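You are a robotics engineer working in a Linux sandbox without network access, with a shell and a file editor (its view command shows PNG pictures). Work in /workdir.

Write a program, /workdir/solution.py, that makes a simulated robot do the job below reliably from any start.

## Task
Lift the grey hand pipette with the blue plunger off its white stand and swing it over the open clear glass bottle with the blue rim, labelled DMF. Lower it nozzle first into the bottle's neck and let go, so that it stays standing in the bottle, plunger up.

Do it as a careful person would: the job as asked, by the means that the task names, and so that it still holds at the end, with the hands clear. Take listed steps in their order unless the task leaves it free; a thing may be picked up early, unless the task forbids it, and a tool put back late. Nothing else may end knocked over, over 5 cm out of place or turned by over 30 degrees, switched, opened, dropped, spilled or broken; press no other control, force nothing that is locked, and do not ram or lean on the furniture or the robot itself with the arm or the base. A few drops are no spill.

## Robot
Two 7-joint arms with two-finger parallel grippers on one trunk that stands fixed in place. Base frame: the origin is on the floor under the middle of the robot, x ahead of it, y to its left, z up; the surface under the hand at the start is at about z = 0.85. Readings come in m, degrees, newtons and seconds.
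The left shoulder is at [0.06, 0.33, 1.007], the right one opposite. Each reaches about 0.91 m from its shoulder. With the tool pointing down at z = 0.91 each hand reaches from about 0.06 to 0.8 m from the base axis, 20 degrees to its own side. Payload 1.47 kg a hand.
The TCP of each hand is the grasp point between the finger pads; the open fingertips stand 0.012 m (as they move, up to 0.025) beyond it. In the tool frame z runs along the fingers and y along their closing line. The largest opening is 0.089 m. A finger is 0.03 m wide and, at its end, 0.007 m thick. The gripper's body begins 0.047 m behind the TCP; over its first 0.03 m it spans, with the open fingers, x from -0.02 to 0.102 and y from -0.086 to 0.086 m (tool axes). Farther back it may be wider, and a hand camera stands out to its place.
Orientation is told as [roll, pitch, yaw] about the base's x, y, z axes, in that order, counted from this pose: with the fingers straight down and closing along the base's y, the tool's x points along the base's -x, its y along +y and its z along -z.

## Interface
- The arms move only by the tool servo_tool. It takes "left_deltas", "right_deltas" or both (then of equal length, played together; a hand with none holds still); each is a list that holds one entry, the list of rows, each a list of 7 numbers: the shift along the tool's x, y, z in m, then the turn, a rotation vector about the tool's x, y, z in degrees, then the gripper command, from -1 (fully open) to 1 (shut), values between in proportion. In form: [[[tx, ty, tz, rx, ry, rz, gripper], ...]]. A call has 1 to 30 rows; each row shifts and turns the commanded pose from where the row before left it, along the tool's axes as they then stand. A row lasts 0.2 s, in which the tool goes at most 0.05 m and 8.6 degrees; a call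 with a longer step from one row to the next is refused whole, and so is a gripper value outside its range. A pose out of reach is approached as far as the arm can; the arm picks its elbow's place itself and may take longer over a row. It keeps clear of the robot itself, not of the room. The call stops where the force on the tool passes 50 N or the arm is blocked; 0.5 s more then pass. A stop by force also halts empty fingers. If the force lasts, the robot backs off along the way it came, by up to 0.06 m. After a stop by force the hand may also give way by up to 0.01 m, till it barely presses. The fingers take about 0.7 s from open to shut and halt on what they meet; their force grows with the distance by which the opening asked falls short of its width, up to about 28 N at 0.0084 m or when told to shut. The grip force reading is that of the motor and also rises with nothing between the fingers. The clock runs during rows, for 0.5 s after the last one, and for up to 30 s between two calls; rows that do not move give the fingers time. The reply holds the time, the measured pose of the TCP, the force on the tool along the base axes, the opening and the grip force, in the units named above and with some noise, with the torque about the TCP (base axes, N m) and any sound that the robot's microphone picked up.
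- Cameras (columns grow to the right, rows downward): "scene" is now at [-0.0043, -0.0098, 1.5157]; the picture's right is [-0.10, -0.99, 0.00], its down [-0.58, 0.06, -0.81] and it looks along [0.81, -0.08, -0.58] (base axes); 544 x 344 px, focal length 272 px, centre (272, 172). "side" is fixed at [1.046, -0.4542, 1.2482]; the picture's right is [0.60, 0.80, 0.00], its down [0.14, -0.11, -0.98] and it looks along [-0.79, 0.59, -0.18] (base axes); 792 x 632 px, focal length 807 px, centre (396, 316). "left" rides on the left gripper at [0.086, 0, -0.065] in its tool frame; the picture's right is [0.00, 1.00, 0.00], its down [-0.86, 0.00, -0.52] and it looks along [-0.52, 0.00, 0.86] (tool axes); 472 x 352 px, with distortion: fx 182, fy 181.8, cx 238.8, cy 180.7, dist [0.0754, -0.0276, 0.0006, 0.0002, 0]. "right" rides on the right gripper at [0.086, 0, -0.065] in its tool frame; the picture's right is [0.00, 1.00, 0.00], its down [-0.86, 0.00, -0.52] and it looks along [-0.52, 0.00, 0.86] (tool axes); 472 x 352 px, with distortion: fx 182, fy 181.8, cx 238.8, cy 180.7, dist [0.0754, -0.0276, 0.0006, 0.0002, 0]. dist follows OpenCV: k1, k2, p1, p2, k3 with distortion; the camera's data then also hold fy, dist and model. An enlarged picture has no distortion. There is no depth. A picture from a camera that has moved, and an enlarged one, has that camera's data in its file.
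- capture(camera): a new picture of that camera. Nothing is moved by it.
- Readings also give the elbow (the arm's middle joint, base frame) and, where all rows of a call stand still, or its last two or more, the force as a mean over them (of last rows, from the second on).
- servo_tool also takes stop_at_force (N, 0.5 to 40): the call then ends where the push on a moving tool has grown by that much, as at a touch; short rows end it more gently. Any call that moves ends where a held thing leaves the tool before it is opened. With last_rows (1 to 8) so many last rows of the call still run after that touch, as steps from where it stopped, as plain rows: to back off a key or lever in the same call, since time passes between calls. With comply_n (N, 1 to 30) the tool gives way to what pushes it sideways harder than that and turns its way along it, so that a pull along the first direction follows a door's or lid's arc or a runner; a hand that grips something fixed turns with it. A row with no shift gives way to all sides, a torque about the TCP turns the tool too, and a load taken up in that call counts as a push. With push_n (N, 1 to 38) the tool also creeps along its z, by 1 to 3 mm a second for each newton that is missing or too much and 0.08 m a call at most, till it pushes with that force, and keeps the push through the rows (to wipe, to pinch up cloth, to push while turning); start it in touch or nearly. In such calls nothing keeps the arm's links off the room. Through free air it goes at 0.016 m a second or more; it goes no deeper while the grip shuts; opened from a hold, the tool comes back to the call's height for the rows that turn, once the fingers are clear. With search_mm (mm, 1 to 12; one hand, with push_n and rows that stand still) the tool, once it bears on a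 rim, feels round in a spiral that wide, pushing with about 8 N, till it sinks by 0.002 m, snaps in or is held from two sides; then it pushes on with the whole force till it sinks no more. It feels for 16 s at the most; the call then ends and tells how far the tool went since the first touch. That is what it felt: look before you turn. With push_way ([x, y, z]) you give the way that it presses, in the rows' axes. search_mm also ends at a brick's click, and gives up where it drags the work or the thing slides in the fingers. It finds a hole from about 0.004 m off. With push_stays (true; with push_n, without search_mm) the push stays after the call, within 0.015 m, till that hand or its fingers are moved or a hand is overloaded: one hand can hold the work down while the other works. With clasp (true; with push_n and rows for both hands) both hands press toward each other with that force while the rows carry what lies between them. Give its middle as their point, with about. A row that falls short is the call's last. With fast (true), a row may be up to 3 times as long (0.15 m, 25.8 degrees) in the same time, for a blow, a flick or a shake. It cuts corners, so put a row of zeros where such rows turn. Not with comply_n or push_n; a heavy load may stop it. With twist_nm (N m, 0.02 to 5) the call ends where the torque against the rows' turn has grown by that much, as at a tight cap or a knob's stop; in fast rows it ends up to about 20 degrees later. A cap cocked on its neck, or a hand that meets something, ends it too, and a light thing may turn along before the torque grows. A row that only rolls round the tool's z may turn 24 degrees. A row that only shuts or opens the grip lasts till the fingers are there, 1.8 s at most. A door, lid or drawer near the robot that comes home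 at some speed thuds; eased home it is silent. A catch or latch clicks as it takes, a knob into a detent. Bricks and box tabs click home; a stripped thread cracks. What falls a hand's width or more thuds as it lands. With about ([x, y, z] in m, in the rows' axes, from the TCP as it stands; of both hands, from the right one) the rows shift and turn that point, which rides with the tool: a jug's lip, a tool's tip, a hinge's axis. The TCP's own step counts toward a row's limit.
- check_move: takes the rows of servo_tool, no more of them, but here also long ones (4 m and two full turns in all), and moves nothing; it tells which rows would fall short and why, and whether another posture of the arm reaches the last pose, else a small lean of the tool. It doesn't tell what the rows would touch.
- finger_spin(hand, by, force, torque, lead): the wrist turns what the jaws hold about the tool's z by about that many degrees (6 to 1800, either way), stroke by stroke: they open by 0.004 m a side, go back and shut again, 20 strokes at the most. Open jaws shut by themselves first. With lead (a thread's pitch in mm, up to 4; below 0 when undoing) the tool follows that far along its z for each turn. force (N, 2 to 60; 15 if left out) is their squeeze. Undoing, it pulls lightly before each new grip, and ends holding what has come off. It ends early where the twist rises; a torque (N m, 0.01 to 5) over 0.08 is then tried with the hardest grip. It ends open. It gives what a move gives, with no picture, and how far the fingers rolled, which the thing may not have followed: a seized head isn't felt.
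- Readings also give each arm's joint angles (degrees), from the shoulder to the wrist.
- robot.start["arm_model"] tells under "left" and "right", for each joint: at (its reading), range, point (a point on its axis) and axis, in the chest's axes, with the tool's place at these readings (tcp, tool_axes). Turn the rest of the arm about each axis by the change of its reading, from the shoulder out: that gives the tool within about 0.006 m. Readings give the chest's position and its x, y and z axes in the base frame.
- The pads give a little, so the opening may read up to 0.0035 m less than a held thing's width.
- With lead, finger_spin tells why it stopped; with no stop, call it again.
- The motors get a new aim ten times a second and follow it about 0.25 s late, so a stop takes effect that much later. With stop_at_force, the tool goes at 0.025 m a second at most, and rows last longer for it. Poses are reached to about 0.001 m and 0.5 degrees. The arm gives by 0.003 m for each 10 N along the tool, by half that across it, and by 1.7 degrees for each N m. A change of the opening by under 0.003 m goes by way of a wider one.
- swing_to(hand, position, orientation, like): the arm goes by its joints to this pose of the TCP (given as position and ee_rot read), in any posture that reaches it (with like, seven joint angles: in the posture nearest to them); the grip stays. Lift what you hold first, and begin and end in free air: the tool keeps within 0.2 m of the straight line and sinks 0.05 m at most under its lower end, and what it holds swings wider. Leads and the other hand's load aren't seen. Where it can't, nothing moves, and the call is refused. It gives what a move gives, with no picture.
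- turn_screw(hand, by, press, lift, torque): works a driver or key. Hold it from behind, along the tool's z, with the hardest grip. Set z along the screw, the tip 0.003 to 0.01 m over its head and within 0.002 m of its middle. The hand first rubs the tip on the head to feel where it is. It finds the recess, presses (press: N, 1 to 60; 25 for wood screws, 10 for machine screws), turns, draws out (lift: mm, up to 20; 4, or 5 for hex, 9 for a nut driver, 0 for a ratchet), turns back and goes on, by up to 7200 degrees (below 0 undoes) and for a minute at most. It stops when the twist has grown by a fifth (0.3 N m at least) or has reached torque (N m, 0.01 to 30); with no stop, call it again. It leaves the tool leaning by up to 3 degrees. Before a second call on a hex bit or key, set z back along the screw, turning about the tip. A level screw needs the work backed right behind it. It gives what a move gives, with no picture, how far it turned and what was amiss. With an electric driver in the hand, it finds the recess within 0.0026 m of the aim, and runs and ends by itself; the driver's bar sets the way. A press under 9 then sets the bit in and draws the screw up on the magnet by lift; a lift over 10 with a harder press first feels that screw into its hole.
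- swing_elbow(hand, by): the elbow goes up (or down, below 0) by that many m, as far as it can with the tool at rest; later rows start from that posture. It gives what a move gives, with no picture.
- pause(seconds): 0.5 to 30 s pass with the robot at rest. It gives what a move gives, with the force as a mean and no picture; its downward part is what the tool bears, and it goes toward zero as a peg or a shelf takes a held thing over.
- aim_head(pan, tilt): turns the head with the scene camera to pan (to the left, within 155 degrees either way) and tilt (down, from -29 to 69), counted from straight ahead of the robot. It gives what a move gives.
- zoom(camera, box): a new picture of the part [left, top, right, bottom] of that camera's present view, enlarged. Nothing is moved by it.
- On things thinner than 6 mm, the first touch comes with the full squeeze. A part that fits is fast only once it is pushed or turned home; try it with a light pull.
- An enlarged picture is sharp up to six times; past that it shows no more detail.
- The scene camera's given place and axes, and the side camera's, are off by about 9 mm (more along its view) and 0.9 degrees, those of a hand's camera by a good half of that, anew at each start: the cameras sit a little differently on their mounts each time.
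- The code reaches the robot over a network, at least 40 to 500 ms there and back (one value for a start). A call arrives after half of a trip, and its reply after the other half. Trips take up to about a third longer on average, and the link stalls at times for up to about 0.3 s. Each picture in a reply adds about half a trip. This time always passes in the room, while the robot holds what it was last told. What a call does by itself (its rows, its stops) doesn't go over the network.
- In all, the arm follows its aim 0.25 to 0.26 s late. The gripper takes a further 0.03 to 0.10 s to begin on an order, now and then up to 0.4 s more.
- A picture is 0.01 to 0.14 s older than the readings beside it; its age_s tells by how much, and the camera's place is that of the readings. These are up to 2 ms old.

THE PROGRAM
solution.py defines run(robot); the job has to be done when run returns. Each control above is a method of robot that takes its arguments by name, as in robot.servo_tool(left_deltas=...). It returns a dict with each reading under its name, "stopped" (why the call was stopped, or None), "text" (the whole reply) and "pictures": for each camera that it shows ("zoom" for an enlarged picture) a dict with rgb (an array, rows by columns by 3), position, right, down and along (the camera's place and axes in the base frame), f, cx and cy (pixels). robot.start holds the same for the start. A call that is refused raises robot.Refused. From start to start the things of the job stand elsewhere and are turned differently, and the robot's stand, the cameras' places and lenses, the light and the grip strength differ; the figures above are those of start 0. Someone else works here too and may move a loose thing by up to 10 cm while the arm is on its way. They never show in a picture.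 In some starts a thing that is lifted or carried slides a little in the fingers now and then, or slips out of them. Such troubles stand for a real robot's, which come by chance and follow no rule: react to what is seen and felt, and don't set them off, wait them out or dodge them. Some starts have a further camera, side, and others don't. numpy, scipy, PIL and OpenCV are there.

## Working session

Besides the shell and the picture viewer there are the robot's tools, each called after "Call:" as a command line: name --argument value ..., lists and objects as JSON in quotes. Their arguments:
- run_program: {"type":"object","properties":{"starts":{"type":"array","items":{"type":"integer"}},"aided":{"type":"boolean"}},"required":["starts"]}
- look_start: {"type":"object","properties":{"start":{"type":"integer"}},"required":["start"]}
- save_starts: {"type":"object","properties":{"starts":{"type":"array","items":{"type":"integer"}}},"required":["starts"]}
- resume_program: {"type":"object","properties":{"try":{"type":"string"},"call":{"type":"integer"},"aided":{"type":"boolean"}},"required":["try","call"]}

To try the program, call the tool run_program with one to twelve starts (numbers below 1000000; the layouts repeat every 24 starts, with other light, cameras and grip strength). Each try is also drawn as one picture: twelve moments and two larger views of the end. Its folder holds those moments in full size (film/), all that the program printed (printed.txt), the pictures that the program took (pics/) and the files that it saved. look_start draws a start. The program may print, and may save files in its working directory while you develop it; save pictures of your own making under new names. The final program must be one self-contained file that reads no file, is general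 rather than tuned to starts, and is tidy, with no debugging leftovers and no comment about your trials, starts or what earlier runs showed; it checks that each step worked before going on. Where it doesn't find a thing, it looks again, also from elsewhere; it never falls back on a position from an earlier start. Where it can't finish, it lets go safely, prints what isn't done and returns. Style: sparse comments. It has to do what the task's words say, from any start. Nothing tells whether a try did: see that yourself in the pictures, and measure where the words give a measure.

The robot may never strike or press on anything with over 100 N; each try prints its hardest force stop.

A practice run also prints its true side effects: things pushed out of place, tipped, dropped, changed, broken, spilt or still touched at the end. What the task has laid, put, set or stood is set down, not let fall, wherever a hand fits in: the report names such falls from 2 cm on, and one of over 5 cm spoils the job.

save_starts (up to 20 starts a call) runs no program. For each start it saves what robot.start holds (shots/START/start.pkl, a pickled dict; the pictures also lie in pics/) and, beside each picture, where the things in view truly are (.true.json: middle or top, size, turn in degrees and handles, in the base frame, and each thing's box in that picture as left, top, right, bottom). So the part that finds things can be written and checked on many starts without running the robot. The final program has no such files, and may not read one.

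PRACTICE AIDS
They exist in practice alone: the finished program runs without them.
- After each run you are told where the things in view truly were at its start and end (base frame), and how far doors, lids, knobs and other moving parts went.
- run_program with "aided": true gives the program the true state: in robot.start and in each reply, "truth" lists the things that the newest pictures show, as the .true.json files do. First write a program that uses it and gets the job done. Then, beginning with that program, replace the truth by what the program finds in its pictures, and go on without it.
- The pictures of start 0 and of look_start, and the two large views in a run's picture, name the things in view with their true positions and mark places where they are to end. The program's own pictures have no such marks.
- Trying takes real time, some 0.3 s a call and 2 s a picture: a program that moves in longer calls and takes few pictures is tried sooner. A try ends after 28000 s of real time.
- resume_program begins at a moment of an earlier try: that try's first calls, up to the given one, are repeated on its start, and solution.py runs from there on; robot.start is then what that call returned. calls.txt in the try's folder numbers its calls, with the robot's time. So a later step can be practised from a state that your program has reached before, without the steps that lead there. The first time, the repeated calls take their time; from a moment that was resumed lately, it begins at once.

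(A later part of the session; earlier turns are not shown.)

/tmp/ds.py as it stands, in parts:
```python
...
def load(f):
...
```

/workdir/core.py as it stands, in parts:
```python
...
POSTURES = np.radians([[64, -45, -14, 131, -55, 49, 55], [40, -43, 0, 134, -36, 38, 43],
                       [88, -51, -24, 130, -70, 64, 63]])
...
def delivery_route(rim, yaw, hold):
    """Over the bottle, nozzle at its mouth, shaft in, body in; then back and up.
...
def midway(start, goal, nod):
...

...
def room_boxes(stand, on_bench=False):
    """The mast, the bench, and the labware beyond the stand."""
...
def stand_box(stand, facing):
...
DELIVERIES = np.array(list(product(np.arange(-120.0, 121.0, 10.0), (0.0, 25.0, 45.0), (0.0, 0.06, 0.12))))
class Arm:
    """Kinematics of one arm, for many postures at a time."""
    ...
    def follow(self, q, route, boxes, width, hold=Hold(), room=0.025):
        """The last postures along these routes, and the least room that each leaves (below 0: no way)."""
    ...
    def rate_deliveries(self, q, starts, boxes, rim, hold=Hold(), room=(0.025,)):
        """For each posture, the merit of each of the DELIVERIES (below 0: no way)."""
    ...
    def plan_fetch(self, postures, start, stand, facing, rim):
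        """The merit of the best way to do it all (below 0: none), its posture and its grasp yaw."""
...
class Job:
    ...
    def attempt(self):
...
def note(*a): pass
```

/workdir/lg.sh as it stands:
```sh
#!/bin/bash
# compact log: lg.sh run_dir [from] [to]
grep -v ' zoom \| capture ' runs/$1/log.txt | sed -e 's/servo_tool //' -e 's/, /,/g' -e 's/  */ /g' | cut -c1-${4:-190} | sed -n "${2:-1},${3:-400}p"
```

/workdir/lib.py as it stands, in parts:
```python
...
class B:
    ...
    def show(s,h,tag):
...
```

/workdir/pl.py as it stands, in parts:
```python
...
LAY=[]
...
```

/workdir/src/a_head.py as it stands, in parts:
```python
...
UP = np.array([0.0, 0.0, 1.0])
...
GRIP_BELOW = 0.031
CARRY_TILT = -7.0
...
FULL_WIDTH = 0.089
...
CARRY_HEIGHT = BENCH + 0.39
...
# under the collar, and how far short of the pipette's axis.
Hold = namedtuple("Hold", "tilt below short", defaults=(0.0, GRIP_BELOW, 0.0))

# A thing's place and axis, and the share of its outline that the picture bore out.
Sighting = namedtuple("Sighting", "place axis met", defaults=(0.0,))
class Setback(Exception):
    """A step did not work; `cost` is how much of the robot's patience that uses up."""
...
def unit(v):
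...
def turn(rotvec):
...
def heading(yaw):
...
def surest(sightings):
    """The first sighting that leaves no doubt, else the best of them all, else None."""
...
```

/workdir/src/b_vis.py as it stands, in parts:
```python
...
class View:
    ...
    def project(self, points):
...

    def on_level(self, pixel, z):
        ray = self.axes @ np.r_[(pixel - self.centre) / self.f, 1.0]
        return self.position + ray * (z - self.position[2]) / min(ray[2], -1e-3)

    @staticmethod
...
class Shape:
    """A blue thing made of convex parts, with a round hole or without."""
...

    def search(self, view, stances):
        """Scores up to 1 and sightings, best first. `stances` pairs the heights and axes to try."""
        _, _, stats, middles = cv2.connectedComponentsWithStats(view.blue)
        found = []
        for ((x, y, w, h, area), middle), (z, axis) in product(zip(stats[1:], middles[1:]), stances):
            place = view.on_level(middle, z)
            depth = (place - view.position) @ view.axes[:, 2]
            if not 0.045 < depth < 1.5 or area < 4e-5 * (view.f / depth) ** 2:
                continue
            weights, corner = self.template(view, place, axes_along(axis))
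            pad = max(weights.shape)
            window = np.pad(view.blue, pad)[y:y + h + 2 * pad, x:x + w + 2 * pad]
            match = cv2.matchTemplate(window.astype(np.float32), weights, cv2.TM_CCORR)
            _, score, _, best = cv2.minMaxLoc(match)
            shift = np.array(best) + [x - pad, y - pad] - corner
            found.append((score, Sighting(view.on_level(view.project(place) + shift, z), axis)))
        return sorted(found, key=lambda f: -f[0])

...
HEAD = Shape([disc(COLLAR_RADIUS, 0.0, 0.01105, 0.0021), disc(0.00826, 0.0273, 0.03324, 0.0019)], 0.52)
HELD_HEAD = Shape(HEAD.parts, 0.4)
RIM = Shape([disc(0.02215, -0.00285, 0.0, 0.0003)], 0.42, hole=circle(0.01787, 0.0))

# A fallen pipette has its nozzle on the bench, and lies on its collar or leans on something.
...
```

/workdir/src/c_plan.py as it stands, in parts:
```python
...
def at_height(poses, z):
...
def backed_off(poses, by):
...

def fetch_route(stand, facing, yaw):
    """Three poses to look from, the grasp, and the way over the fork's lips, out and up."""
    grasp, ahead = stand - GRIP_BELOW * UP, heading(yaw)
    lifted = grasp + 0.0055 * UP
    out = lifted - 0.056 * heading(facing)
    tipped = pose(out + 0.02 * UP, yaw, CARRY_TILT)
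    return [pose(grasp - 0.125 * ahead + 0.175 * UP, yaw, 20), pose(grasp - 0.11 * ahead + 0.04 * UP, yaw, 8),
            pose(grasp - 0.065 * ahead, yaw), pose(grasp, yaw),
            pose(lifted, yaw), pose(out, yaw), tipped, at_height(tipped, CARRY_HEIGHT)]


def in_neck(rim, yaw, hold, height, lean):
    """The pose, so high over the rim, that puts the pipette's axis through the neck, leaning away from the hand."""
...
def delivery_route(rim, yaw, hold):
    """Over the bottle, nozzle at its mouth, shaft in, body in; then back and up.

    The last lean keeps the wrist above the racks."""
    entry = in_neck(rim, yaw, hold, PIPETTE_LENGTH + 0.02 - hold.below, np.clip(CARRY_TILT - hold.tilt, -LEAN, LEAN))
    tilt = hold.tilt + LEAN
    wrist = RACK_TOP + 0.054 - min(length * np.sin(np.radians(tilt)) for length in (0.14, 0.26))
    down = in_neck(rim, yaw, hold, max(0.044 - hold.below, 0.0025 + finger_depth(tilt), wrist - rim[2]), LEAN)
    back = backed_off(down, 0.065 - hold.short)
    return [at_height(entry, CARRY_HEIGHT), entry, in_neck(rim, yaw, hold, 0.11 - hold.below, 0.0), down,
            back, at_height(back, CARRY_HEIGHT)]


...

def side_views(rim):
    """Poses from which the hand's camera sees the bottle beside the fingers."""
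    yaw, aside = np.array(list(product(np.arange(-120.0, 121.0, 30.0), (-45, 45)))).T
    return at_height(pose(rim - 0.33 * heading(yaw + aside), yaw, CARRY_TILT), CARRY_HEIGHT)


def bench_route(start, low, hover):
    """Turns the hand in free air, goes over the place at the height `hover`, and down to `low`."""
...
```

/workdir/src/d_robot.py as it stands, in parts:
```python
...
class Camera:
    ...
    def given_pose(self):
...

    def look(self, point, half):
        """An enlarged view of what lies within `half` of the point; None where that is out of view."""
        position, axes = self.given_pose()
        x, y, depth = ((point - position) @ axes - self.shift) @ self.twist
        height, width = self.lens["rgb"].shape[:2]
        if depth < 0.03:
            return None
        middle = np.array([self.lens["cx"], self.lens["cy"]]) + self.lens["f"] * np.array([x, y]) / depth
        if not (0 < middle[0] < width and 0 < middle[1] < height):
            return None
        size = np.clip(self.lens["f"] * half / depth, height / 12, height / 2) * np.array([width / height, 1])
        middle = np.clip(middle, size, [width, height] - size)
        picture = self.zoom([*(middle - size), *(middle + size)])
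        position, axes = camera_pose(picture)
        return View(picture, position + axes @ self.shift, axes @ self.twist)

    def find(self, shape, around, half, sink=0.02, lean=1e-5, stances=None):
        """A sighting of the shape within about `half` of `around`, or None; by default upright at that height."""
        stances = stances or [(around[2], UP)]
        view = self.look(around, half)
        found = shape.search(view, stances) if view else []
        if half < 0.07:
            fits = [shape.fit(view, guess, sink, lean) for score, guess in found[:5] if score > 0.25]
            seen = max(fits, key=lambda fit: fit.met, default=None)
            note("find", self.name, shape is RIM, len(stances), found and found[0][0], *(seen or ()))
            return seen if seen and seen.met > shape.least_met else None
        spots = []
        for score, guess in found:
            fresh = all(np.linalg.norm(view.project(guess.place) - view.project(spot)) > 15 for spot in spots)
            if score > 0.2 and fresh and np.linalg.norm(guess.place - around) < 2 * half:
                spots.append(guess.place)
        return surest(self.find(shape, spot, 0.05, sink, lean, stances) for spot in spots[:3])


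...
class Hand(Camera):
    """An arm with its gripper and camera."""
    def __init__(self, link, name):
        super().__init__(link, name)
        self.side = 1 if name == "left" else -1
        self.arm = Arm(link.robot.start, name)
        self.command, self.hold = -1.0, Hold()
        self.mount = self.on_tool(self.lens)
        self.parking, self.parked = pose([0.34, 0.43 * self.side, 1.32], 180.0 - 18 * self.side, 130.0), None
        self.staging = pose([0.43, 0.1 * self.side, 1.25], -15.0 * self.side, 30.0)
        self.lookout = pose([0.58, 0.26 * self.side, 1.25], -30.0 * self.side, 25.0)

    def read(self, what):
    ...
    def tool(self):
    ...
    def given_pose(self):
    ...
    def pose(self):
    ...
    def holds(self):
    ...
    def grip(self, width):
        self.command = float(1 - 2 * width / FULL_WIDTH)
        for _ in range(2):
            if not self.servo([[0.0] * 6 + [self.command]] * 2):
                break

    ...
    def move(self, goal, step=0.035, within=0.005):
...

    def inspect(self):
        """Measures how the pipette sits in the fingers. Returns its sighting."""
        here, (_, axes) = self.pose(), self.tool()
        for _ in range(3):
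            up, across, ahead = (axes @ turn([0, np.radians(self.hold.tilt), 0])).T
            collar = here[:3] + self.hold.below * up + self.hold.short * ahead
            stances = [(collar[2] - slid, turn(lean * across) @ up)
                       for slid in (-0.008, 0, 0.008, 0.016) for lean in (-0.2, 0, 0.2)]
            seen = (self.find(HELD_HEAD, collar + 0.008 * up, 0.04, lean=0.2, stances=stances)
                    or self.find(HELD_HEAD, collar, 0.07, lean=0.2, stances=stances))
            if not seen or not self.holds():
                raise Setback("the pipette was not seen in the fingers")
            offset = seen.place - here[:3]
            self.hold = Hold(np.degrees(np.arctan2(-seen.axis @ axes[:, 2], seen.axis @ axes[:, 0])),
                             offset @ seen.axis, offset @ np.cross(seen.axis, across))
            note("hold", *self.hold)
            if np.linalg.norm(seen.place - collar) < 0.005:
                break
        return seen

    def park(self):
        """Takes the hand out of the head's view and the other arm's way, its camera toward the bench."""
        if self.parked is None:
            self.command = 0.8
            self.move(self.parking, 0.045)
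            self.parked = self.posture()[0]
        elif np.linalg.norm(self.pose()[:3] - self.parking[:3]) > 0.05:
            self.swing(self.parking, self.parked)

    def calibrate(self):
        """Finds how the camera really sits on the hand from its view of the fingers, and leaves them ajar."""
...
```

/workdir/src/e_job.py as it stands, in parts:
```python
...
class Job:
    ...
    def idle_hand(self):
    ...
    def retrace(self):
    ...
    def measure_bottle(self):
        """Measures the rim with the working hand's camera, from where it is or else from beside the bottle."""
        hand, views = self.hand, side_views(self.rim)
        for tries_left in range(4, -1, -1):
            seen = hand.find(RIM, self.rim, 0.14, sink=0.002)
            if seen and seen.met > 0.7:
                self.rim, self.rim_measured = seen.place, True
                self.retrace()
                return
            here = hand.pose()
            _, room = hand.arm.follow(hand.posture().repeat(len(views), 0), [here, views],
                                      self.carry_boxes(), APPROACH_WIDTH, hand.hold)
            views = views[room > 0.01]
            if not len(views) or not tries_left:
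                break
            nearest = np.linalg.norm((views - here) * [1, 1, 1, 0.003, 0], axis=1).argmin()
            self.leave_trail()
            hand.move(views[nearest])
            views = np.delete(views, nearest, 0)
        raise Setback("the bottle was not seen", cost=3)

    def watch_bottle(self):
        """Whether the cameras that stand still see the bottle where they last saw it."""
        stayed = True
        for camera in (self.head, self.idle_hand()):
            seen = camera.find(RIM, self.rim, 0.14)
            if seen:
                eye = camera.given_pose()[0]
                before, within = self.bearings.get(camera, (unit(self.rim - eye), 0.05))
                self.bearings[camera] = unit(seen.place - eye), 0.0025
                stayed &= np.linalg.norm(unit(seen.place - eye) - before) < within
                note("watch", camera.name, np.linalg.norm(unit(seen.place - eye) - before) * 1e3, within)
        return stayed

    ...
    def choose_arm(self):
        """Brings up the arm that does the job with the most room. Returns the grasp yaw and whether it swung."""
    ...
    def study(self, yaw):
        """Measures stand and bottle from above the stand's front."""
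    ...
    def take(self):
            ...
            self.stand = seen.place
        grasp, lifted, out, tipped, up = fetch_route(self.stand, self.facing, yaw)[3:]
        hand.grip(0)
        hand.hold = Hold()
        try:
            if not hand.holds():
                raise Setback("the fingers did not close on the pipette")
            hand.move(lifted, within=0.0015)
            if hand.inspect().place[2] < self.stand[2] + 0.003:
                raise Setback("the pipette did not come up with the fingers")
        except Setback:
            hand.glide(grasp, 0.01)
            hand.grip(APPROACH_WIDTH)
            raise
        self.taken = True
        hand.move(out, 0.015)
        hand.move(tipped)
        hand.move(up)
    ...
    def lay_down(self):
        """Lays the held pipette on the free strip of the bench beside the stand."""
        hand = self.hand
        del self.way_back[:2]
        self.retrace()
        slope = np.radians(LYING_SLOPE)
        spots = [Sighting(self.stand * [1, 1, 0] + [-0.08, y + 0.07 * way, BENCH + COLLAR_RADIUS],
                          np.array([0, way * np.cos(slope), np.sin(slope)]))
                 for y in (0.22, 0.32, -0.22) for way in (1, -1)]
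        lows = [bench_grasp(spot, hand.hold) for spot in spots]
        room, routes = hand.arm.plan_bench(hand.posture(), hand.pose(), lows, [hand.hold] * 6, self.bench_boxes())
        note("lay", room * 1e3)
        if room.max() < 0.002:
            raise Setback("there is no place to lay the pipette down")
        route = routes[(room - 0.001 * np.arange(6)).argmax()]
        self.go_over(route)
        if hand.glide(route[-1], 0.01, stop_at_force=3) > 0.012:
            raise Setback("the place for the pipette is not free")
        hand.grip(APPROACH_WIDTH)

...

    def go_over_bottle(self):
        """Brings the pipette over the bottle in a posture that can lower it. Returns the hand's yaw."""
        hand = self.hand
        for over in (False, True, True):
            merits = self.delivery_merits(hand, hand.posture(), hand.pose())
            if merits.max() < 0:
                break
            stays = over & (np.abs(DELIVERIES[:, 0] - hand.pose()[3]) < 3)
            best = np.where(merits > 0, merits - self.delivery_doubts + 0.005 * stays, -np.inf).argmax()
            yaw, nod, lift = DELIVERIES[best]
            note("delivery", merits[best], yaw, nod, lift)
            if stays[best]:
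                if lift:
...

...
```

View /workdir/runs/020_start7/pics/044_zoom.png

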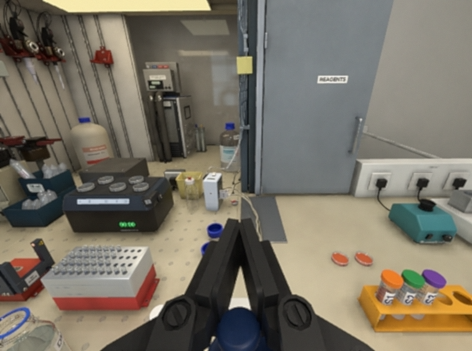

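```bash
cd /workdir && rm -rf src_v3 && cp -r src src_v3 && python - <<'E'
import re
def sub(f,a,b,n=1):
    s=open(f).read(); assert s.count(a)>=1,(f,a); 
    if n==1: assert s.count(a)==1,(f,a,s.count(a))
    open(f,'w').write(s.replace(a,b))
f='src/a_head.py'
sub(f,'''defaults=(0.0, GRIP_BELOW, 0.0))
''','''defaults=(0.0, GRIP_BELOW, 0.0))
LOWEST_HOLD = Hold(0.0, -0.045, -0.025)
''')
f='src/b_vis.py'
sub(f,'''    def on_level(self, pixel, z):
        ray = self.axes @ np.r_[(pixel - self.centre) / self.f, 1.0]
        return self.position + ray * (z - self.position[2]) / min(ray[2], -1e-3)
''','''    def on_level(self, pixel, level, normal):
        ray = self.axes @ np.r_[(pixel - self.centre) / self.f, 1.0]
        return self.position + ray * (level - self.position @ normal) / min(ray @ normal, -1e-3)
''')
sub(f,'''    def search(self, view, stances):
        """Scores up to 1 and sightings, best first. `stances` pairs the heights and axes to try."""''',
'''    def search(self, view, stances, normal):
        """Scores up to 1 and sightings, best first. `stances` pairs the levels along `normal` and axes to try."""''')
sub(f,'''middle), (z, axis) in product(zip(stats[1:], middles[1:]), stances):
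            place = view.on_level(middle, z)''','''middle), (level, axis) in product(zip(stats[1:], middles[1:]), stances):
            place = view.on_level(middle, level, normal)''')
sub(f,'view.on_level(view.project(place) + shift, z)','view.on_level(view.project(place) + shift, level, normal)')
sub(f,'''HELD_HEAD = Shape(HEAD.parts, 0.4)
''','''HELD_HEAD = Shape(HEAD.parts, 0.4)
COLLAR, KNOB = (Shape([part], 0.55) for part in HEAD.parts)
''')
f='src/c_plan.py'
sub(f,'''    return [at_height(entry, CARRY_HEIGHT), entry, in_neck(rim, yaw, hold, 0.11 - hold.below, 0.0), down,
            back, at_height(back, CARRY_HEIGHT)]''','''    return [at_height(entry, carry_height(hold)), entry, in_neck(rim, yaw, hold, 0.11 - hold.below, 0.0), down,
            back, at_height(back, CARRY_HEIGHT)]''')
sub(f,'''def fetch_route(''','''def carry_height(hold):
    return CARRY_HEIGHT + max(0.0, GRIP_BELOW - hold.below)


def fetch_route(''')
sub(f,'''def side_views(rim):''','''def side_views(rim, hold):''')
sub(f,'''yaw, CARRY_TILT), CARRY_HEIGHT)


def bench_route''','''yaw, CARRY_TILT), carry_height(hold))


def bench_route''')
f='src/d_robot.py'
sub(f,'''    def look(self, point, half):
        """An enlarged view of what lies within `half` of the point; None where that is out of view."""
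        position, axes = self.given_pose()
        x, y, depth = ((point - position) @ axes - self.shift) @ self.twist
''','''    def local(self, point):
        position, axes = self.given_pose()
        return ((point - position) @ axes - self.shift) @ self.twist

    def bearing(self, point):
        """The ray to a point that was seen; a later calibration does not change it."""
        return self.given_pose()[1] @ unit(self.local(point))

    def look(self, point, half):
        """An enlarged view of what lies within `half` of the point; None where that is out of view."""
        x, y, depth = self.local(point)
''')
sub(f,'lean=1e-5, stances=None):','lean=1e-5, stances=None, normal=UP):')
sub(f,'shape.search(view, stances) if','shape.search(view, stances, normal) if')
sub(f,'self.find(shape, spot, 0.05, sink, lean, stances) for','self.find(shape, spot, 0.05, sink, lean, stances, normal) for')
sub(f,'''        self.command, self.hold = -1.0, Hold()
''','''        self.command, self.hold, self.width_when_shown = -1.0, Hold(), None
''')
sub(f,'''        self.lookout = pose(''','''        self.showing = pose([0.43, -0.19 * self.side, 1.33], -35.0 * self.side, CARRY_TILT)
        self.lookout = pose(''')
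sub(f,'''        self.command = float(1 - 2 * width / FULL_WIDTH)
''','''        self.command, self.width_when_shown = float(1 - 2 * width / FULL_WIDTH), None
''')
s=open(f).read()
a=s.index('    def inspect(self):'); b=s.index('    def park(self):')
s=s[:a]+'''    def load(self):
        """Where the hold puts the pipette."""
        up, _, ahead = (self.tool()[1] @ turn([0, np.radians(self.hold.tilt), 0])).T
        return Sighting(self.pose()[:3] + self.hold.below * up + self.hold.short * ahead, up)

    def set_hold(self, seen):
        offset, (x, y, z) = seen.place - self.pose()[:3], self.tool()[1].T
        self.hold = Hold(np.degrees(np.arctan2(-seen.axis @ z, seen.axis @ x)),
                         offset @ seen.axis, offset @ np.cross(seen.axis, y))
        note("hold", *self.hold, "aside", offset @ y * 1e3, np.degrees(seen.axis @ y))

    def inspect(self):
        """Measures how the pipette sits in the fingers. Returns its sighting."""
        if self.width_when_shown is not None:
            if abs(self.read("grip_width") - self.width_when_shown) > 0.001:
                raise Setback("the pipette slid in the fingers")
            return self.load()
        for _ in range(3):
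            collar, up, _ = self.load()
            stances = [(collar[2] - slid, turn(lean * self.tool()[1][:, 1]) @ up)
                       for slid in (-0.008, 0, 0.008, 0.016) for lean in (-0.2, 0, 0.2)]
            seen = (self.find(HELD_HEAD, collar + 0.008 * up, 0.04, lean=0.2, stances=stances)
                    or self.find(HELD_HEAD, collar, 0.07, lean=0.2, stances=stances))
            if not seen or not self.holds():
                raise Setback("the pipette was not seen in the fingers")
            self.set_hold(seen)
            if np.linalg.norm(seen.place - collar) < 0.005:
                break
        return seen

'''+s[b:]
open(f,'w').write(s)
f='src/e_job.py'
sub(f,'side_views(self.rim)','side_views(self.rim, self.hand.hold)')
sub(f,'''                eye = camera.given_pose()[0]
                before, within = self.bearings.get(camera, (unit(self.rim - eye), 0.05))
                self.bearings[camera] = unit(seen.place - eye), 0.0025
                stayed &= np.linalg.norm(unit(seen.place - eye) - before) < within
                note("watch", camera.name, np.linalg.norm(unit(seen.place - eye) - before) * 1e3, within)
''','''                bearing = camera.bearing(seen.place)
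                before, within = self.bearings.get(camera, (camera.bearing(self.rim), 0.05))
                self.bearings[camera] = bearing, 0.0025
                stayed &= np.linalg.norm(bearing - before) < within
                note("watch", camera.name, np.linalg.norm(bearing - before) * 1e3, within)
''')
sub(f,'''        del self.way_back[:2]
        self.retrace()
''','''        if self.way_back:
            del self.way_back[:2]
            self.retrace()
        else:
            hand.move(hand.staging)
''')
sub(f,'''    def go_over_bottle(self):''','''    def show(self):
        """Measures, with the idle hand's camera, a pipette that has slid out of the working hand's view."""
        hand, witness = self.hand, self.idle_hand()
        hand.hold = LOWEST_HOLD
        hand.move(at_height(hand.pose(), carry_height(hand.hold)))
        hand.move(hand.showing)
        witness.calibrate()
        middle, normal = hand.pose()[:3], hand.side * hand.tool()[1][:, 1]
        stances = [(middle @ normal, turn(lean * normal) @ UP) for lean in np.radians(np.arange(-45, 46, 15))]
        seen = surest(witness.find(part, middle - 0.015 * UP, 0.065, lean=0.2, stances=stances, normal=normal)
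                      for part in (COLLAR, KNOB))
        if not seen:
            self.lay_down()
            raise Setback("the pipette had to be laid down for a better hold")
        hand.set_hold(seen)
        hand.width_when_shown = hand.read("grip_width")

    def go_over_bottle(self):''')
sub(f,'''        hand.inspect()
        if not self.rim_measured:''','''        try:
            hand.width_when_shown = None
            hand.inspect()
        except Setback:
            if not hand.holds():
                raise
            self.show()
        if not self.rim_measured:''')
E
cat > src/y_hang.py <<'E'

# ---- dev: take the pipette with an odd hold, then forget it
_grip = Hand.grip
_take = Job.take
_st = {}
ODD = ODD_HOLDS


def _otake(self):
    if _st.get("done"):
        return _take(self)
    _st["done"] = True
    rng = np.random.default_rng(int(abs(self.link.robot.start["left_position"][0]) * 1e4))
    tilt, below, short = ODD[rng.integers(len(ODD))]
    note("ODD", tilt, below, short)
    yaw, _ = self.choose_arm()
    for _ in range(3):
        self.study(yaw)
        yaw, swung = self.choose_arm()
        if not swung:
            break
    hand = self.hand
    hand.move(fetch_route(self.stand, self.facing, yaw)[1])
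    self.stand = hand.find(HEAD, self.stand, 0.05).place
    g = pose(self.stand - below * UP - short * heading(yaw), yaw, tilt)
    hand.move(backed_off(g, 0.09))
    hand.move(g, 0.012, 0.0012)
    hand.grip(0)
    self.taken = True
    g[2] += 0.006
    hand.move(g)
    g[:3] -= 0.056 * heading(self.facing)
    hand.move(g, 0.015)
    g[2] += 0.02
    g[4] = CARRY_TILT
    hand.move(g)
    hand.move(at_height(g, CARRY_HEIGHT))
    hand.hold = Hold()


Job.take = _otake
E
cat > hang.sh <<'E'
#!/bin/bash
sed "s/ODD_HOLDS/$1/" src/y_hang.py > /tmp/y_hang.py; ./build.sh /tmp/y_hang.py
E
chmod +x hang.sh; ./hang.sh "[(0,-0.036,-0.024)]"; cat pl.py; cat /tmp/pp.py
```

```text
import numpy as np,pickle,glob,json,time
from kin import *
np.set_printoptions(precision=3,suppress=True,linewidth=200)
LAY=[]
for s in range(24):
    T={}
    for f in glob.glob(f'shots/{s}/pics/*.true.json'):
        for t in json.load(open(f))['things']: T[t['name']]=t
    LAY.append((np.array((T.get('pipette stand') or T.get('hand pipette') or {'centre':[.55,-.17]})['centre'][:2]),np.array(T['glass bottle']['centre'][:2])))
st=pickle.load(open('shots/0/start.pkl','rb'))
def follow(a,q,poses):
    p0,r0=a.fk(q)[:2];Q=[]
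    for p,r in poses:
        rv=Rot.from_matrix(r0.T@r).as_rotvec();n=int(max(1,np.ceil(np.linalg.norm(p-p0)/.04),np.ceil(np.linalg.norm(rv)/.14)))
        for k in range(1,n+1):
            q,ok=a.ik(p0+(p-p0)*k/n,r0@Rot.from_rotvec(rv*k/n).as_matrix(),q,12)
            if not ok: return None
            Q.append(q)
        p0,r0=p,r
    return Q
def spheres(a,q,w):
    t,R,P,A=a.fk(q);h=w/2
    L=np.array([[0,s*(h+dy),z,r] for s in(-1,1) for dy,z,r in((-.004,.015,.013),(.0,-.005,.013),(.014,-.03,.02),(.023,-.06,.022))]+[[0,0,-.09,.055],[0,0,-.14,.05],[0,0,-.2,.05],[.07,0,-.08,.04]])
    C=np.vstack([t+L[:,:3]@R.T,P[4]+np.linspace(0,1,5)[:,None]*(P[3]-P[4])])
    return C,np.r_[L[:,3],[.055]*5]
def room(a,Q,w,S):
    c=1;low=2;jm=999
    for q in Q:
        C,r=spheres(a,q,w);d=np.maximum(np.abs(C-[S[0]+.011,S[1],.96])-[.035,.023,.109],0)
        c=min(c,(np.linalg.norm(d,axis=1)-r).min());low=min(low,(C[:,2]-r)[8:].min());jm=min(jm,np.degrees(np.minimum(q-a.rng[:,0],a.rng[:,1]-q)).min())
    return c,low,jm
if __name__=='__main__':
  for TH in (12,):
   for name,like in (('A',[91,-22,-22,106,119,-62,-114]),('B',[70,-22,-22,106,-60,60,50]),('C',[70,-22,-22,106,-10,10,20])):
    print(TH,name)
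    for k,(S,B) in enumerate(LAY):
        if k not in (0,1,2,4,5,7,11,13,16,17,23): continue
        o=f'{k:2d}'
        for h,sg in(('left',1),('right',-1)):
            a=Arm(st,h);q0,ok=a.ik(np.array([.42,.1*sg,1.25]),tool(-15*sg,30),np.radians(like))
            if k==0: print(h,ok,np.degrees(q0).round())
            best=None
            for gy in (-18*sg,):
                R=tool(gy,TH);G=np.r_[S,1.027]-R[:,2]*.012
                Q1=follow(a,q0,[(G-R[:,2]*.11+[0,0,.15],R),(G-R[:,2]*.07,R),(G,R),(G+[-.052,0,.006],R),(G+[-.052,0,.21],R)])
                if Q1 is None: continue
                _,l1,j1=room(a,Q1,.05,S)
                for by in np.arange(-100,31,10)*sg:
                    R=tool(by,TH);G=np.r_[B,1.013]-R[:,2]*.012
                    Q=follow(a,Q1[-1],[(G+[0,0,.22],R),(G,R),(G-R[:,2]*.08,R)])
                    if Q is None: continue
                    c,l,j=room(a,Q[-8:],.06,S);j=min(j,room(a,Q,.06,S)[2]);sc=min(c,.04)+min(j,20)*.001+min(l,.99)-abs(by-gy)*1e-4
                    if best is None or sc>best[0]: best=(sc,by,c,l,j,l1,j1)
            o+='  | '+(' none'.ljust(48) if best is None else 'yaw %4d c %.3f low %.3f j %3d ; low %.3f j %3d'%best[1:])
        print(o)
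import sys; sys.path.insert(0,'/workdir')
from core import *
import core,time
from pl import LAY,st
from multiprocessing import Pool
A=[Arm(st,h) for h in('left','right')]
P=np.degrees(POSTURES)
def f(n):
    S,B=LAY[n];o=f'{n:2d} ';S=np.r_[S,1.0645];B=np.r_[B,.992];t=time.time()
    for a,s in zip(A,(1,-1)):
        for p in P:
            s0=pose([.43,.1*s,1.25],-15.*s,30.)
            m,_,y=a.plan_fetch(np.radians(p)[None],s0,S,0.,B)
            if m<0: o+=' '*19+'.';continue
            r=fetch_route(S,0.,y);q,_=a.follow(np.radians(p)[None],[s0]+r,[],.045)
            M=a.rate_deliveries(q,r[-1][None],room_boxes(S)+[stand_box(S,0.)],B)[0]
            o+=' %3d:%3d %4d,%2d,%2d '%(m*1e3,y,*(DELIVERIES[M.argmax()]*[1,1,100]))
        o+=' |'
    return o+' %.1f'%(time.time()-t)
print('\n'.join(Pool(2).map(f,[int(a) for a in sys.argv[1:]])))
```

```bash
cd /workdir && nproc && cat > /tmp/sh.py <<'E'
import sys; sys.path.insert(0,'/workdir')
from core import *
import core,time
from pl import LAY,st
from multiprocessing import Pool
A=[Arm(st,h) for h in('left','right')]
H=Hold(0,-.04,-.022)
SH=eval(sys.argv[1])
def f(n):
    S,B=LAY[n];o=f'{n:2d} ';S=np.r_[S,1.0645];B=np.r_[B,.992]
    pl=[a.plan_fetch(POSTURES,pose([.43,.1*s,1.25],-15.*s,30.),S,0.,B) for a,s in zip(A,(1,-1))]
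    b=int(pl[1][0]>pl[0][0]+.003);a=A[b];s=(1,-1)[b];m,p,y=pl[b]
    s0=pose([.43,.1*s,1.25],-15.*s,30.);r=fetch_route(S,0.,y);q,_=a.follow(p[None],[s0]+r,[],.045)
    bx=room_boxes(S)+[stand_box(S,0.)]
    M=a.rate_deliveries(q,r[-1][None],bx,B)[0];yaw,nod,lift=DELIVERIES[M.argmax()]
    over=delivery_route(B,yaw,Hold())[0];q2,_=a.follow(q,[r[-1],midway(r[-1],over,nod),over],[],.02)
    o+=f'{"LR"[b]} {int(np.degrees(p[0]))} {M.max()*1e3:3.0f} {yaw:4.0f},{nod:2.0f} '
    for x,yy,z,w,t in SH:
      sh=pose([x,-yy*s,z],-w*s,t)
      for qq,st_ in((q,r[-1]),(q2,over)):
        q3,room=a.follow(qq,[st_,at_height(st_,carry_height(LOWEST_HOLD)),sh],bx,.02,H)
        M=a.rate_deliveries(q3,sh[None],bx,B,H)[0]
        q4,r4=a.follow(q3,[sh,s0],bx,.02,H)
        o+=' | %5.0f %5.0f %4d,%2d %5.0f'%(room[0]*1e3,M.max()*1e3,*DELIVERIES[M.argmax()][:2],r4[0]*1e3)
    return o
print('\n'.join(Pool(2).map(f,range(24))))
E
python /tmp/sh.py "[(.43,.19,1.33,35,-7)]"
```

```text
2
 0 L 64  36  -10, 0  |    21    50  -10, 0    25 |    25    50  -10, 0    25
 1 L 88  49   30, 0  |    21    50  -10, 0    25 |    25    50  -10, 0    25
 2 L 40  36    0, 0  |    21    50  -10, 0    25 |    25    50  -10, 0    25
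 3 L 40  36    0, 0  |    21    50  -10, 0    25 |    25    50  -10, 0    25
 4 L 64  15 -100,45  |    21 -1000 -120, 0    25 | -1000 -1000 -120, 0 -1000
 5 L 64  39  -20, 0  |    21    43  -30, 0    25 |    25    43  -30, 0    25
 6 R 64  35  -40, 0  |    21    48  -40, 0    25 |    25    48  -40, 0    25
 7 L 64  50    0, 0  |    21    49    0, 0    25 |    25    49    0, 0    25
 8 L 40  36    0, 0  |    21    50  -20, 0    25 |    25    50  -20, 0    25
 9 L 40  35  -20, 0  |    21    50  -20, 0    25 |    25    50  -20, 0    25
10 L 40  36    0, 0  |    21    50  -20, 0    25 |    25    50  -20, 0    25
11 L 40  36    0, 0  |    21    50  -10, 0    25 |    25    50  -10, 0    25
12 L 40  36    0, 0  |    21    50  -10, 0    25 |    25    50  -10, 0    25
13 L 40  19  -80,25  |    21    24  -90,45    25 | -1000 -1000 -120, 0 -1000
14 L 64  36    0, 0  |    21    50  -10, 0    25 |    25    50  -10, 0    25
15 L 40  36    0, 0  |    21    50  -20, 0    25 |    25    50  -20, 0    25
16 L 40  35  -30, 0  |    21    50  -30, 0    25 |    25    50  -30, 0    25
17 R 88  35  -60, 0  |    21    48  -60, 0    25 |    25    48  -60, 0    25
18 R 64  36  -30, 0  |    21    48  -40, 0    25 |    25    48  -40, 0    25
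19 L 40  35  -20, 0  |    21    42  -20, 0    25 |    25    42  -20, 0    25
20 L 40  36  -10, 0  |    21    50  -20, 0    25 |    25    50  -20, 0    25
21 L 40  36  -10, 0  |    21    50  -20, 0    25 |    25    50  -20, 0    25
22 L 40  36    0, 0  |    21    50  -10, 0    25 |    25    50  -10, 0    25
23 L 40  36    0, 0  |    21    49    0, 0    25 |    25    49    0, 0    25
```

Call:
run_program --starts '[7,6,1]' --aided true

```text
start 7: the program ran to its end; ended at 191 s after 294 calls; force stops 0; side effects: hand pipette on the floor; picture: runs/021_start7/film.png
truly, at the start (base frame, m): hand pipette middle [0.55, -0.17, 0.985], turned -90.0 degrees; glass bottle middle [0.605, 0.191, 0.921], turned -2.0 degrees; pipette plunger middle [0.55, -0.17, 1.096], slid to -0.0 (shut 0.0, open 0.014); pipette stand middle [0.55, -0.17, 0.959], turned -90.0 degrees
truly, at the end (base frame, m): hand pipette middle [0.277, -0.108, 0.011], turned -53.0 degrees; glass bottle middle [0.605, 0.191, 0.921], turned -2.0 degrees; pipette stand middle [0.55, -0.17, 0.959], turned -90.0 degrees; tube cap middle [0.7, -0.466, 0.964], turned 175.0 degrees; tube cap middle [0.7, -0.508, 0.964], turned 175.0 degrees; sample tube middle [0.7, -0.466, 0.91], turned 175.0 degrees; tube cap middle [0.7, -0.55, 0.964], turned 175.0 degrees; sample tube middle [0.7, -0.508, 0.91], turned 175.0 degrees; sample pot cap middle [0.669, 0.004, 0.901], turned -90.0 degrees
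truly, parts that move: pipette plunger slides from 0 (shut) to 14 (open) mm: -0 at the start, -0 to -0 on the way, -0 at the end; tip drawer slides from 0 (shut) to 380 (open) mm: 0 at the start, 0 to 0 on the way, 0 at the end
Setback: the pipette slipped out of the fingers.
Setback: the pipette was not found.
Setback: the pipette was not found.
Not done: the pipette does not stand in the bottle.

start 6: the program ran to its end; ended at 64 s after 53 calls; force stops 0; side effects: none; picture: runs/021_start6/film.png
truly, at the start (base frame, m): hand pipette middle [0.55, -0.07, 0.985], turned -90.0 degrees; glass bottle middle [0.738, -0.039, 0.921], turned 91.0 degrees; pipette plunger middle [0.55, -0.07, 1.096], slid to -0.0 (shut 0.0, open 0.014); pipette stand middle [0.55, -0.07, 0.959], turned -90.0 degrees
truly, at the end (base frame, m): hand pipette middle [0.738, -0.038, 0.946], turned -130.0 degrees; glass bottle middle [0.738, -0.039, 0.921], turned 91.0 degrees; pipette plunger middle [0.749, -0.049, 1.055], slid to -0.0 (shut 0.0, open 0.014); sample pot cap middle [0.669, 0.104, 0.901], turned -90.0 degrees; pipette stand middle [0.55, -0.07, 0.959], turned -90.0 degrees; sample pot middle [0.669, 0.104, 0.877], turned -90.0 degrees; vial rack middle [0.751, 0.265, 0.93], turned -90.0 degrees; bottle cap middle [0.875, 0.038, 0.862], turned -90.0 degrees; used pipette tip middle [0.617, 0.193, 0.853], turned -160.0 degrees
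truly, parts that move: pipette plunger slides from 0 (shut) to 14 (open) mm: -0 at the start, -0 to -0 on the way, -0 at the end; tip drawer slides from 0 (shut) to 380 (open) mm: 0 at the start, 0 to 0 on the way, 0 at the end; shaker dial turns from 0 (shut) to 140 (open) degrees: 0 at the start, 0 to 0 on the way, 0 at the end
Done: the pipette stands in the bottle.

start 1: the program ran to its end; ended at 75 s after 55 calls; force stops 0; side effects: none; picture: runs/021_start1/film.png
truly, at the start (base frame, m): hand pipette middle [0.5, -0.07, 0.985], turned -90.0 degrees; glass bottle middle [0.561, 0.291, 0.921], turned 88.0 degrees; pipette plunger middle [0.5, -0.07, 1.096], slid to -0.0 (shut 0.0, open 0.014); pipette stand middle [0.5, -0.07, 0.959], turned -90.0 degrees; sample pot cap middle [0.619, 0.104, 0.901], turned -90.0 degrees; sample pot middle [0.619, 0.104, 0.877], turned -90.0 degrees; used pipette tip middle [0.567, 0.193, 0.853], turned -160.0 degrees; glass vial middle [0.67, 0.189, 0.943], turned -77.0 degrees; glass vial middle [0.67, 0.205, 0.943], turned -64.0 degrees
truly, at the end (base frame, m): hand pipette middle [0.56, 0.291, 0.946], turned -69.0 degrees; glass bottle middle [0.561, 0.291, 0.921], turned 88.0 degrees; pipette plunger middle [0.577, 0.298, 1.054], slid to -0.0 (shut 0.0, open 0.014); glass vial middle [0.67, 0.27, 0.943], turned -62.0 degrees; glass vial middle [0.67, 0.286, 0.943], turned -99.0 degrees; glass vial middle [0.67, 0.253, 0.943], turned -75.0 degrees; glass vial middle [0.67, 0.302, 0.943], turned -86.0 degrees; glass vial middle [0.67, 0.237, 0.943], turned -88.0 degrees; glass vial middle [0.67, 0.318, 0.943], turned -73.0 degrees; glass vial middle [0.67, 0.221, 0.943], turned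 -101.0 degrees; glass vial middle [0.67, 0.334, 0.943], turned -110.0 degrees; glass vial middle [0.67, 0.205, 0.943], turned -64.0 degrees; glass vial middle [0.691, 0.27, 0.943], turned -109.0 degrees; glass vial middle [0.67, 0.189, 0.943], turned -77.0 degrees; glass vial middle [0.691, 0.286, 0.943], turned -96.0 degrees; glass vial middle [0.691, 0.253, 0.943], turned -72.0 degrees
truly, parts that move: pipette plunger slides from 0 (shut) to 14 (open) mm: -0 at the start, -0 to -0 on the way, -0 at the end; tip drawer slides from 0 (shut) to 380 (open) mm: 0 at the start, 0 to 0 on the way, 0 at the end
Done: the pipette stands in the bottle.
```

```bash
cd /workdir && for s in 7 6 1; do echo == $s; ./lg.sh 021_start$s 1 400 200 | sed -n '/ODD/,$p' | grep -v 'find \|watch' | sed -n '8,34p'; done
```

```text
== 7
 # facing 0.0 0.895
 # stay 0.077 0.0
24 t=25.3 l [0.4353,-0.1697,1.0742] [-1.4,82.1,178.7] q[59,16,16,108,-96,75,123] F[0.7,-0.1,0.5] w0.0452 0.1 
26 t=26.9 l [0.4783,-0.1704,1.1006] [8.0,89.8,-172.1] q[60,18,10,105,-104,74,125] F[1.1,-0.3,-0.5] w0.0452 0.1 
27 t=29.5 l [0.5696,-0.1694,1.0999] [7.6,89.8,-172.5] q[54,26,6,95,-108,65,124] F[-0.4,0.0,0.4] w0.0452 0.1 
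28 t=31.1 l [0.5696,-0.1694,1.0995] [179.9,89.7,-0.2] q[54,26,6,95,-109,66,124] F[0.0,-0.5,-0.8] w0.0127 24.9 
29 t=32.3 l [0.5684,-0.1696,1.1065] [1.9,89.8,-178.2] q[54,25,6,94,-108,65,123] F[1.1,0.3,-0.9] w0.0127 24.4 
30 t=34.1 l [0.5133,-0.1697,1.1063] [30.8,89.9,-148.9] q[58,21,8,101,-106,71,124] F[0.6,0.2,-0.6] w0.0127 24.4 
31 t=35.5 l [0.5139,-0.17,1.126] [-179.9,83.1,-0.1] q[59,21,7,102,-112,75,127] F[-0.1,-0.6,-0.3] w0.0127 24.2 
32 t=37.3 l [0.5119,-0.1701,1.2397] [179.0,82.8,-1.1] q[58,15,8,94,-108,70,113] F[-0.4,0.7,-0.8] w0.0127 24.6 
 # SETBACK the pipette was not seen in the fingers
35 t=39.2 l [0.513,-0.1702,1.3158] [179.0,82.8,-1.1] q[57,14,9,85,-104,68,103] F[0.1,0.1,-0.5] w0.0127 24.6 
36 t=41.4 l [0.4254,-0.1873,1.3286] [-178.5,82.9,-33.2] q[51,-5,7,102,-121,27,121] F[0.7,-0.3,0.0] w0.0 21.1 heard=thud,thud,thud
 # SETBACK the pipette slipped out of the fingers
37 t=42.8 l [0.4255,-0.1875,1.3286] [-178.5,82.9,-33.3] q[51,-5,7,102,-121,27,121] F[0.3,0.1,0.5] w0.0454 0.1 heard=thud
38 t=47.0 swing_to l [0.3369,0.4315,1.3239] [-0.2,-40.2,-17.8] q[3,-11,-35,68,-156,-95,-44] F[0.4,0.0,0.5] w0.0454 0.1 
39 t=48.0 aim_head {'pan': 0,'tilt': 38}
81 t=63.9 swing_to l [0.4254,0.1009,1.2523] [0.2,59.9,165.1] q[60,-43,-13,132,-53,46,54] F[-0.7,0.6,0.2] w0.0454 0.0 
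82 t=64.9 l [0.4257,0.1008,1.2529] [0.1,59.9,165.0] q[60,-43,-13,132,-53,46,54] F[-0.4,-0.7,0.7] w0.0454 0.0 
103 t=76.0 l [0.576,0.2629,1.2521] [-0.3,65.0,149.7] q[78,-54,-54,123,-50,30,10] F[-0.7,-0.7,0.9] w0.0454 0.1 
120 t=86.1 l [0.4262,0.1013,1.2529] [0.0,60.3,165.1] q[58,-43,-12,132,-52,45,54] F[1.4,0.3,0.7] w0.0454 0.0 
121 t=89.6 swing_to l [0.3368,0.4312,1.3243] [0.1,-40.2,-17.8] q[4,-12,-36,67,-157,-94,-43] F[-0.5,-0.8,0.0] w0.0454 0.0 
126 t=95.4 swing_to r [0.4258,-0.1012,1.2526] [0.2,59.9,-164.8] q[60,-43,-12,132,-53,46,54] F[0.6,-0.5,-0.3] w0.0097 0.1 
127 t=97.0 r [0.4258,-0.1013,1.2526] [0.2,59.9,-164.7] q[60,-43,-13,132,-53,46,54] F[0.5,0.0,0.2] w0.0888 0.1 
129 t=98.5 r [0.4258,-0.1013,1.2526] [0.2,59.9,-164.7] q[60,-43,-13,132,-53,46,54] F[0.0,0.1,-0.3] w0.045 0.1 
 # calibrate 1.0 [-0.6059 5.0476 2.2325]
148 t=108.5 r [0.5757,-0.2629,1.2515] [-0.3,65.1,-150.4] q[78,-54,-54,123,-51,30,11] F[0.1,-1.2,-0.5] w0.045 0.0 
== 6
 # facing 0.0 0.9
 # stay 0.062 0.0
24 t=23.6 r [0.4347,-0.071,1.0754] [0.1,81.8,-180.0] q[42,-27,12,152,-103,52,129] F[-0.6,0.3,0.0] w0.0452 0.0 
26 t=25.1 r [0.4796,-0.0699,1.1009] [-113.5,89.9,66.3] q[38,-20,11,147,-116,56,136] F[-0.1,-0.3,0.8] w0.0452 0.0 
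27 t=27.6 r [0.5693,-0.0707,1.1019] [94.3,89.6,-85.8] q[33,-7,5,134,-126,51,140] F[-0.4,0.3,-0.2] w0.0452 0.1 
28 t=29.0 r [0.5694,-0.0708,1.1021] [94.7,89.5,-85.4] q[33,-7,5,134,-126,51,140] F[0.4,-1.1,0.0] w0.0128 24.8 
29 t=30.1 r [0.5684,-0.07,1.1081] [-99.3,89.6,80.9] q[33,-8,5,134,-126,50,140] F[-0.5,-0.1,-1.1] w0.0128 25.0 
30 t=31.9 r [0.5118,-0.0699,1.1071] [128.0,89.8,-52.1] q[36,-16,9,142,-120,54,137] F[-0.3,-0.2,-0.7] w0.0128 24.7 
31 t=33.3 r [0.5137,-0.07,1.1271] [179.0,83.3,-1.1] q[36,-15,10,143,-125,60,141] F[0.6,0.2,-0.1] w0.0128 24.7 
32 t=35.0 r [0.5128,-0.0716,1.2399] [-178.3,82.7,2.0] q[35,-23,7,133,-118,48,126] F[0.5,0.1,-0.5] w0.0128 24.7 
 # SETBACK the pipette was not seen in the fingers
35 t=36.9 r [0.5132,-0.0709,1.3145] [-178.4,82.7,2.0] q[34,-24,6,124,-110,42,113] F[0.0,0.5,-1.1] w0.0128 24.6 
36 t=39.4 r [0.4272,0.187,1.3296] [177.4,83.2,32.2] q[43,-5,14,102,-120,26,121] F[-0.2,0.1,-0.1] w0.0131 24.3 
37 t=41.0 l [0.3371,0.4305,1.3235] [-0.1,-39.9,-18.0] q[68,-69,-20,103,-42,102,-169] F[0.2,-0.7,-0.2] w0.0887 0.1 
39 t=42.5 l [0.3371,0.4305,1.3235] [-0.1,-39.9,-18.0] q[68,-69,-20,103,-42,102,-169] F[0.4,0.9,-0.5] w0.045 0.0 
 # calibrate 0.863 [-1.1521 -3.4605 -1.4507]
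 # hold -0.068 -0.037 -0.028 aside -1.267 0.205
 # delivery 0.049 -40.0 0.0 0.0
42 t=46.6 r [0.7337,-0.0354,1.3061] [-179.1,83.1,-39.0] q[40,49,6,36,-101,83,85] F[0.8,0.1,-0.2] w0.0131 24.6 
 # delivery 0.05 -40.0 0.0 0.0
43 t=48.6 r [0.7337,-0.0363,1.2212] [-179.3,83.1,-39.3] q[40,43,5,57,-101,85,100] F[-0.2,0.5,0.1] w0.0131 24.6 
 # aim [-0.6382 -1.4546 0.0512]
47 t=53.3 r [0.7563,-0.054,1.1417] [167.8,89.5,-52.4] q[37,46,6,60,-97,82,105] F[-0.4,0.5,-1.4] w0.0131 24.8 
 # aim [ 0.7633 0.8902 -0.0021]
48 t=56.9 r [0.7661,-0.0625,1.0758] [2.2,81.9,142.1] q[34,47,8,61,-91,79,107] F[0.7,0.0,-0.6] w0.0131 24.6 
49 t=58.1 r [0.7661,-0.0634,1.0757] [0.5,81.7,140.5] q[34,47,8,62,-91,79,107] F[-0.2,0.6,-0.3] w0.0168 0.1 
50 t=59.4 r [0.7659,-0.0625,1.0758] [0.5,81.7,140.5] q[34,47,8,61,-91,79,107] F[-0.9,0.4,-0.2] w0.0517 0.1 
== 1
 # facing 0.0 0.899
 # stay 0.076 0.0
24 t=28.1 l [0.383,-0.0692,1.0739] [1.4,81.6,-178.5] q[77,-4,-1,132,-92,74,127] F[-0.7,0.9,-0.4] w0.0443 0.1 
26 t=29.8 l [0.4307,-0.07,1.1023] [107.9,89.8,-72.4] q[73,-2,-3,130,-103,74,130] F[-0.7,-0.1,0.0] w0.0443 0.1 
27 t=32.5 l [0.5186,-0.0692,1.1022] [-105.1,89.7,75.1] q[66,6,-8,121,-110,65,131] F[-0.4,0.0,-0.3] w0.0443 0.0 
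28 t=33.8 l [0.5183,-0.0712,1.1002] [114.0,89.8,-65.9] q[66,6,-8,120,-110,65,132] F[-0.2,1.0,0.2] w0.0443 0.1 
29 t=35.2 l [0.5184,-0.0711,1.1002] [111.6,89.8,-68.2] q[66,6,-8,120,-110,65,132] F[0.7,0.6,0.1] w0.0129 24.0 
30 t=36.5 l [0.5183,-0.0696,1.1062] [-124.6,89.8,55.1] q[66,5,-8,121,-110,64,131] F[0.2,-0.8,-0.6] w0.0129 23.8 
31 t=38.4 l [0.4637,-0.0696,1.1068] [-115.3,89.8,64.9] q[69,1,-4,126,-105,71,130] F[-0.1,-0.3,-0.4] w0.0129 23.9 
32 t=39.8 l [0.4632,-0.0711,1.1257] [178.1,83.4,-2.2] q[69,1,-3,127,-111,76,132] F[-0.6,-0.2,-1.2] w0.0129 23.3 
33 t=41.7 l [0.4627,-0.0717,1.241] [179.5,82.8,-0.2] q[68,-6,-2,118,-107,71,117] F[0.5,0.5,-1.2] w0.0129 24.0 
 # SETBACK the pipette was not seen in the fingers
36 t=44.1 l [0.461,-0.0718,1.3124] [179.3,82.8,-0.5] q[67,-8,-2,111,-104,68,107] F[0.4,-0.8,-1.9] w0.0129 23.7 
37 t=46.4 l [0.4254,-0.1862,1.3295] [-179.8,83.0,-34.9] q[65,-5,-6,102,-121,27,121] F[0.7,0.2,-1.0] w0.0129 23.9 
38 t=48.0 r [0.3367,-0.4292,1.3215] [0.1,-40.0,17.8] q[68,-70,-20,104,-42,102,-168] F[-0.6,-0.2,0.9] w0.0882 0.0 
40 t=49.7 r [0.3367,-0.4292,1.3215] [0.1,-40.0,17.8] q[68,-70,-20,104,-42,102,-168] F[-0.5,0.0,-0.7] w0.0447 0.1 
 # calibrate 0.9 [-13.6691 2.3523 14.2587]
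 # hold 0.263 -0.034 -0.025 aside 0.154 1.487
 # delivery 0.049 20.0 0.0 0.0
43 t=54.8 l [0.5524,0.2863,1.3096] [-179.8,82.9,20.2] q[46,-35,-21,132,-118,53,106] F[-1.3,-0.5,-0.4] w0.0133 23.9 
 # delivery 0.05 20.0 0.0 0.0
44 t=57.0 l [0.5509,0.2865,1.2158] [-179.5,82.9,20.5] q[46,-33,-22,143,-126,58,120] F[0.5,-0.3,-0.5] w0.0133 23.8 
45 t=58.3 l [0.5521,0.2876,1.2179] [-179.7,82.9,20.3] q[46,-33,-22,143,-126,58,120] F[0.2,-0.2,-0.3] w0.0133 23.7 
 # aim [-0.8175 -0.1236 -0.1046]
49 t=63.6 l [0.5784,0.2985,1.1371] [-8.4,89.4,-168.4] q[46,-25,-28,143,-128,54,128] F[0.5,0.0,-1.3] w0.0133 23.7 
 # aim [-1.6341 -1.7652 0.0106]
50 t=67.3 l [0.5907,0.3007,1.0737] [0.1,82.0,-159.8] q[47,-18,-32,142,-126,48,132] F[-0.1,-0.1,-0.9] w0.0133 23.7 
```

```bash
cd /workdir && python - <<'E'
s=open('src/y_hang.py').read()
s+='''

def _quick(self):
    try:
        self.attempt()
        print("Done")
    except Setback as e:
        print("Setback", e)


Job.run = _quick
'''
open('src/y_hang.py','w').write(s)
E
./hang.sh "[(0,-0.036,-0.024)]"
```

```text
(no output)
```

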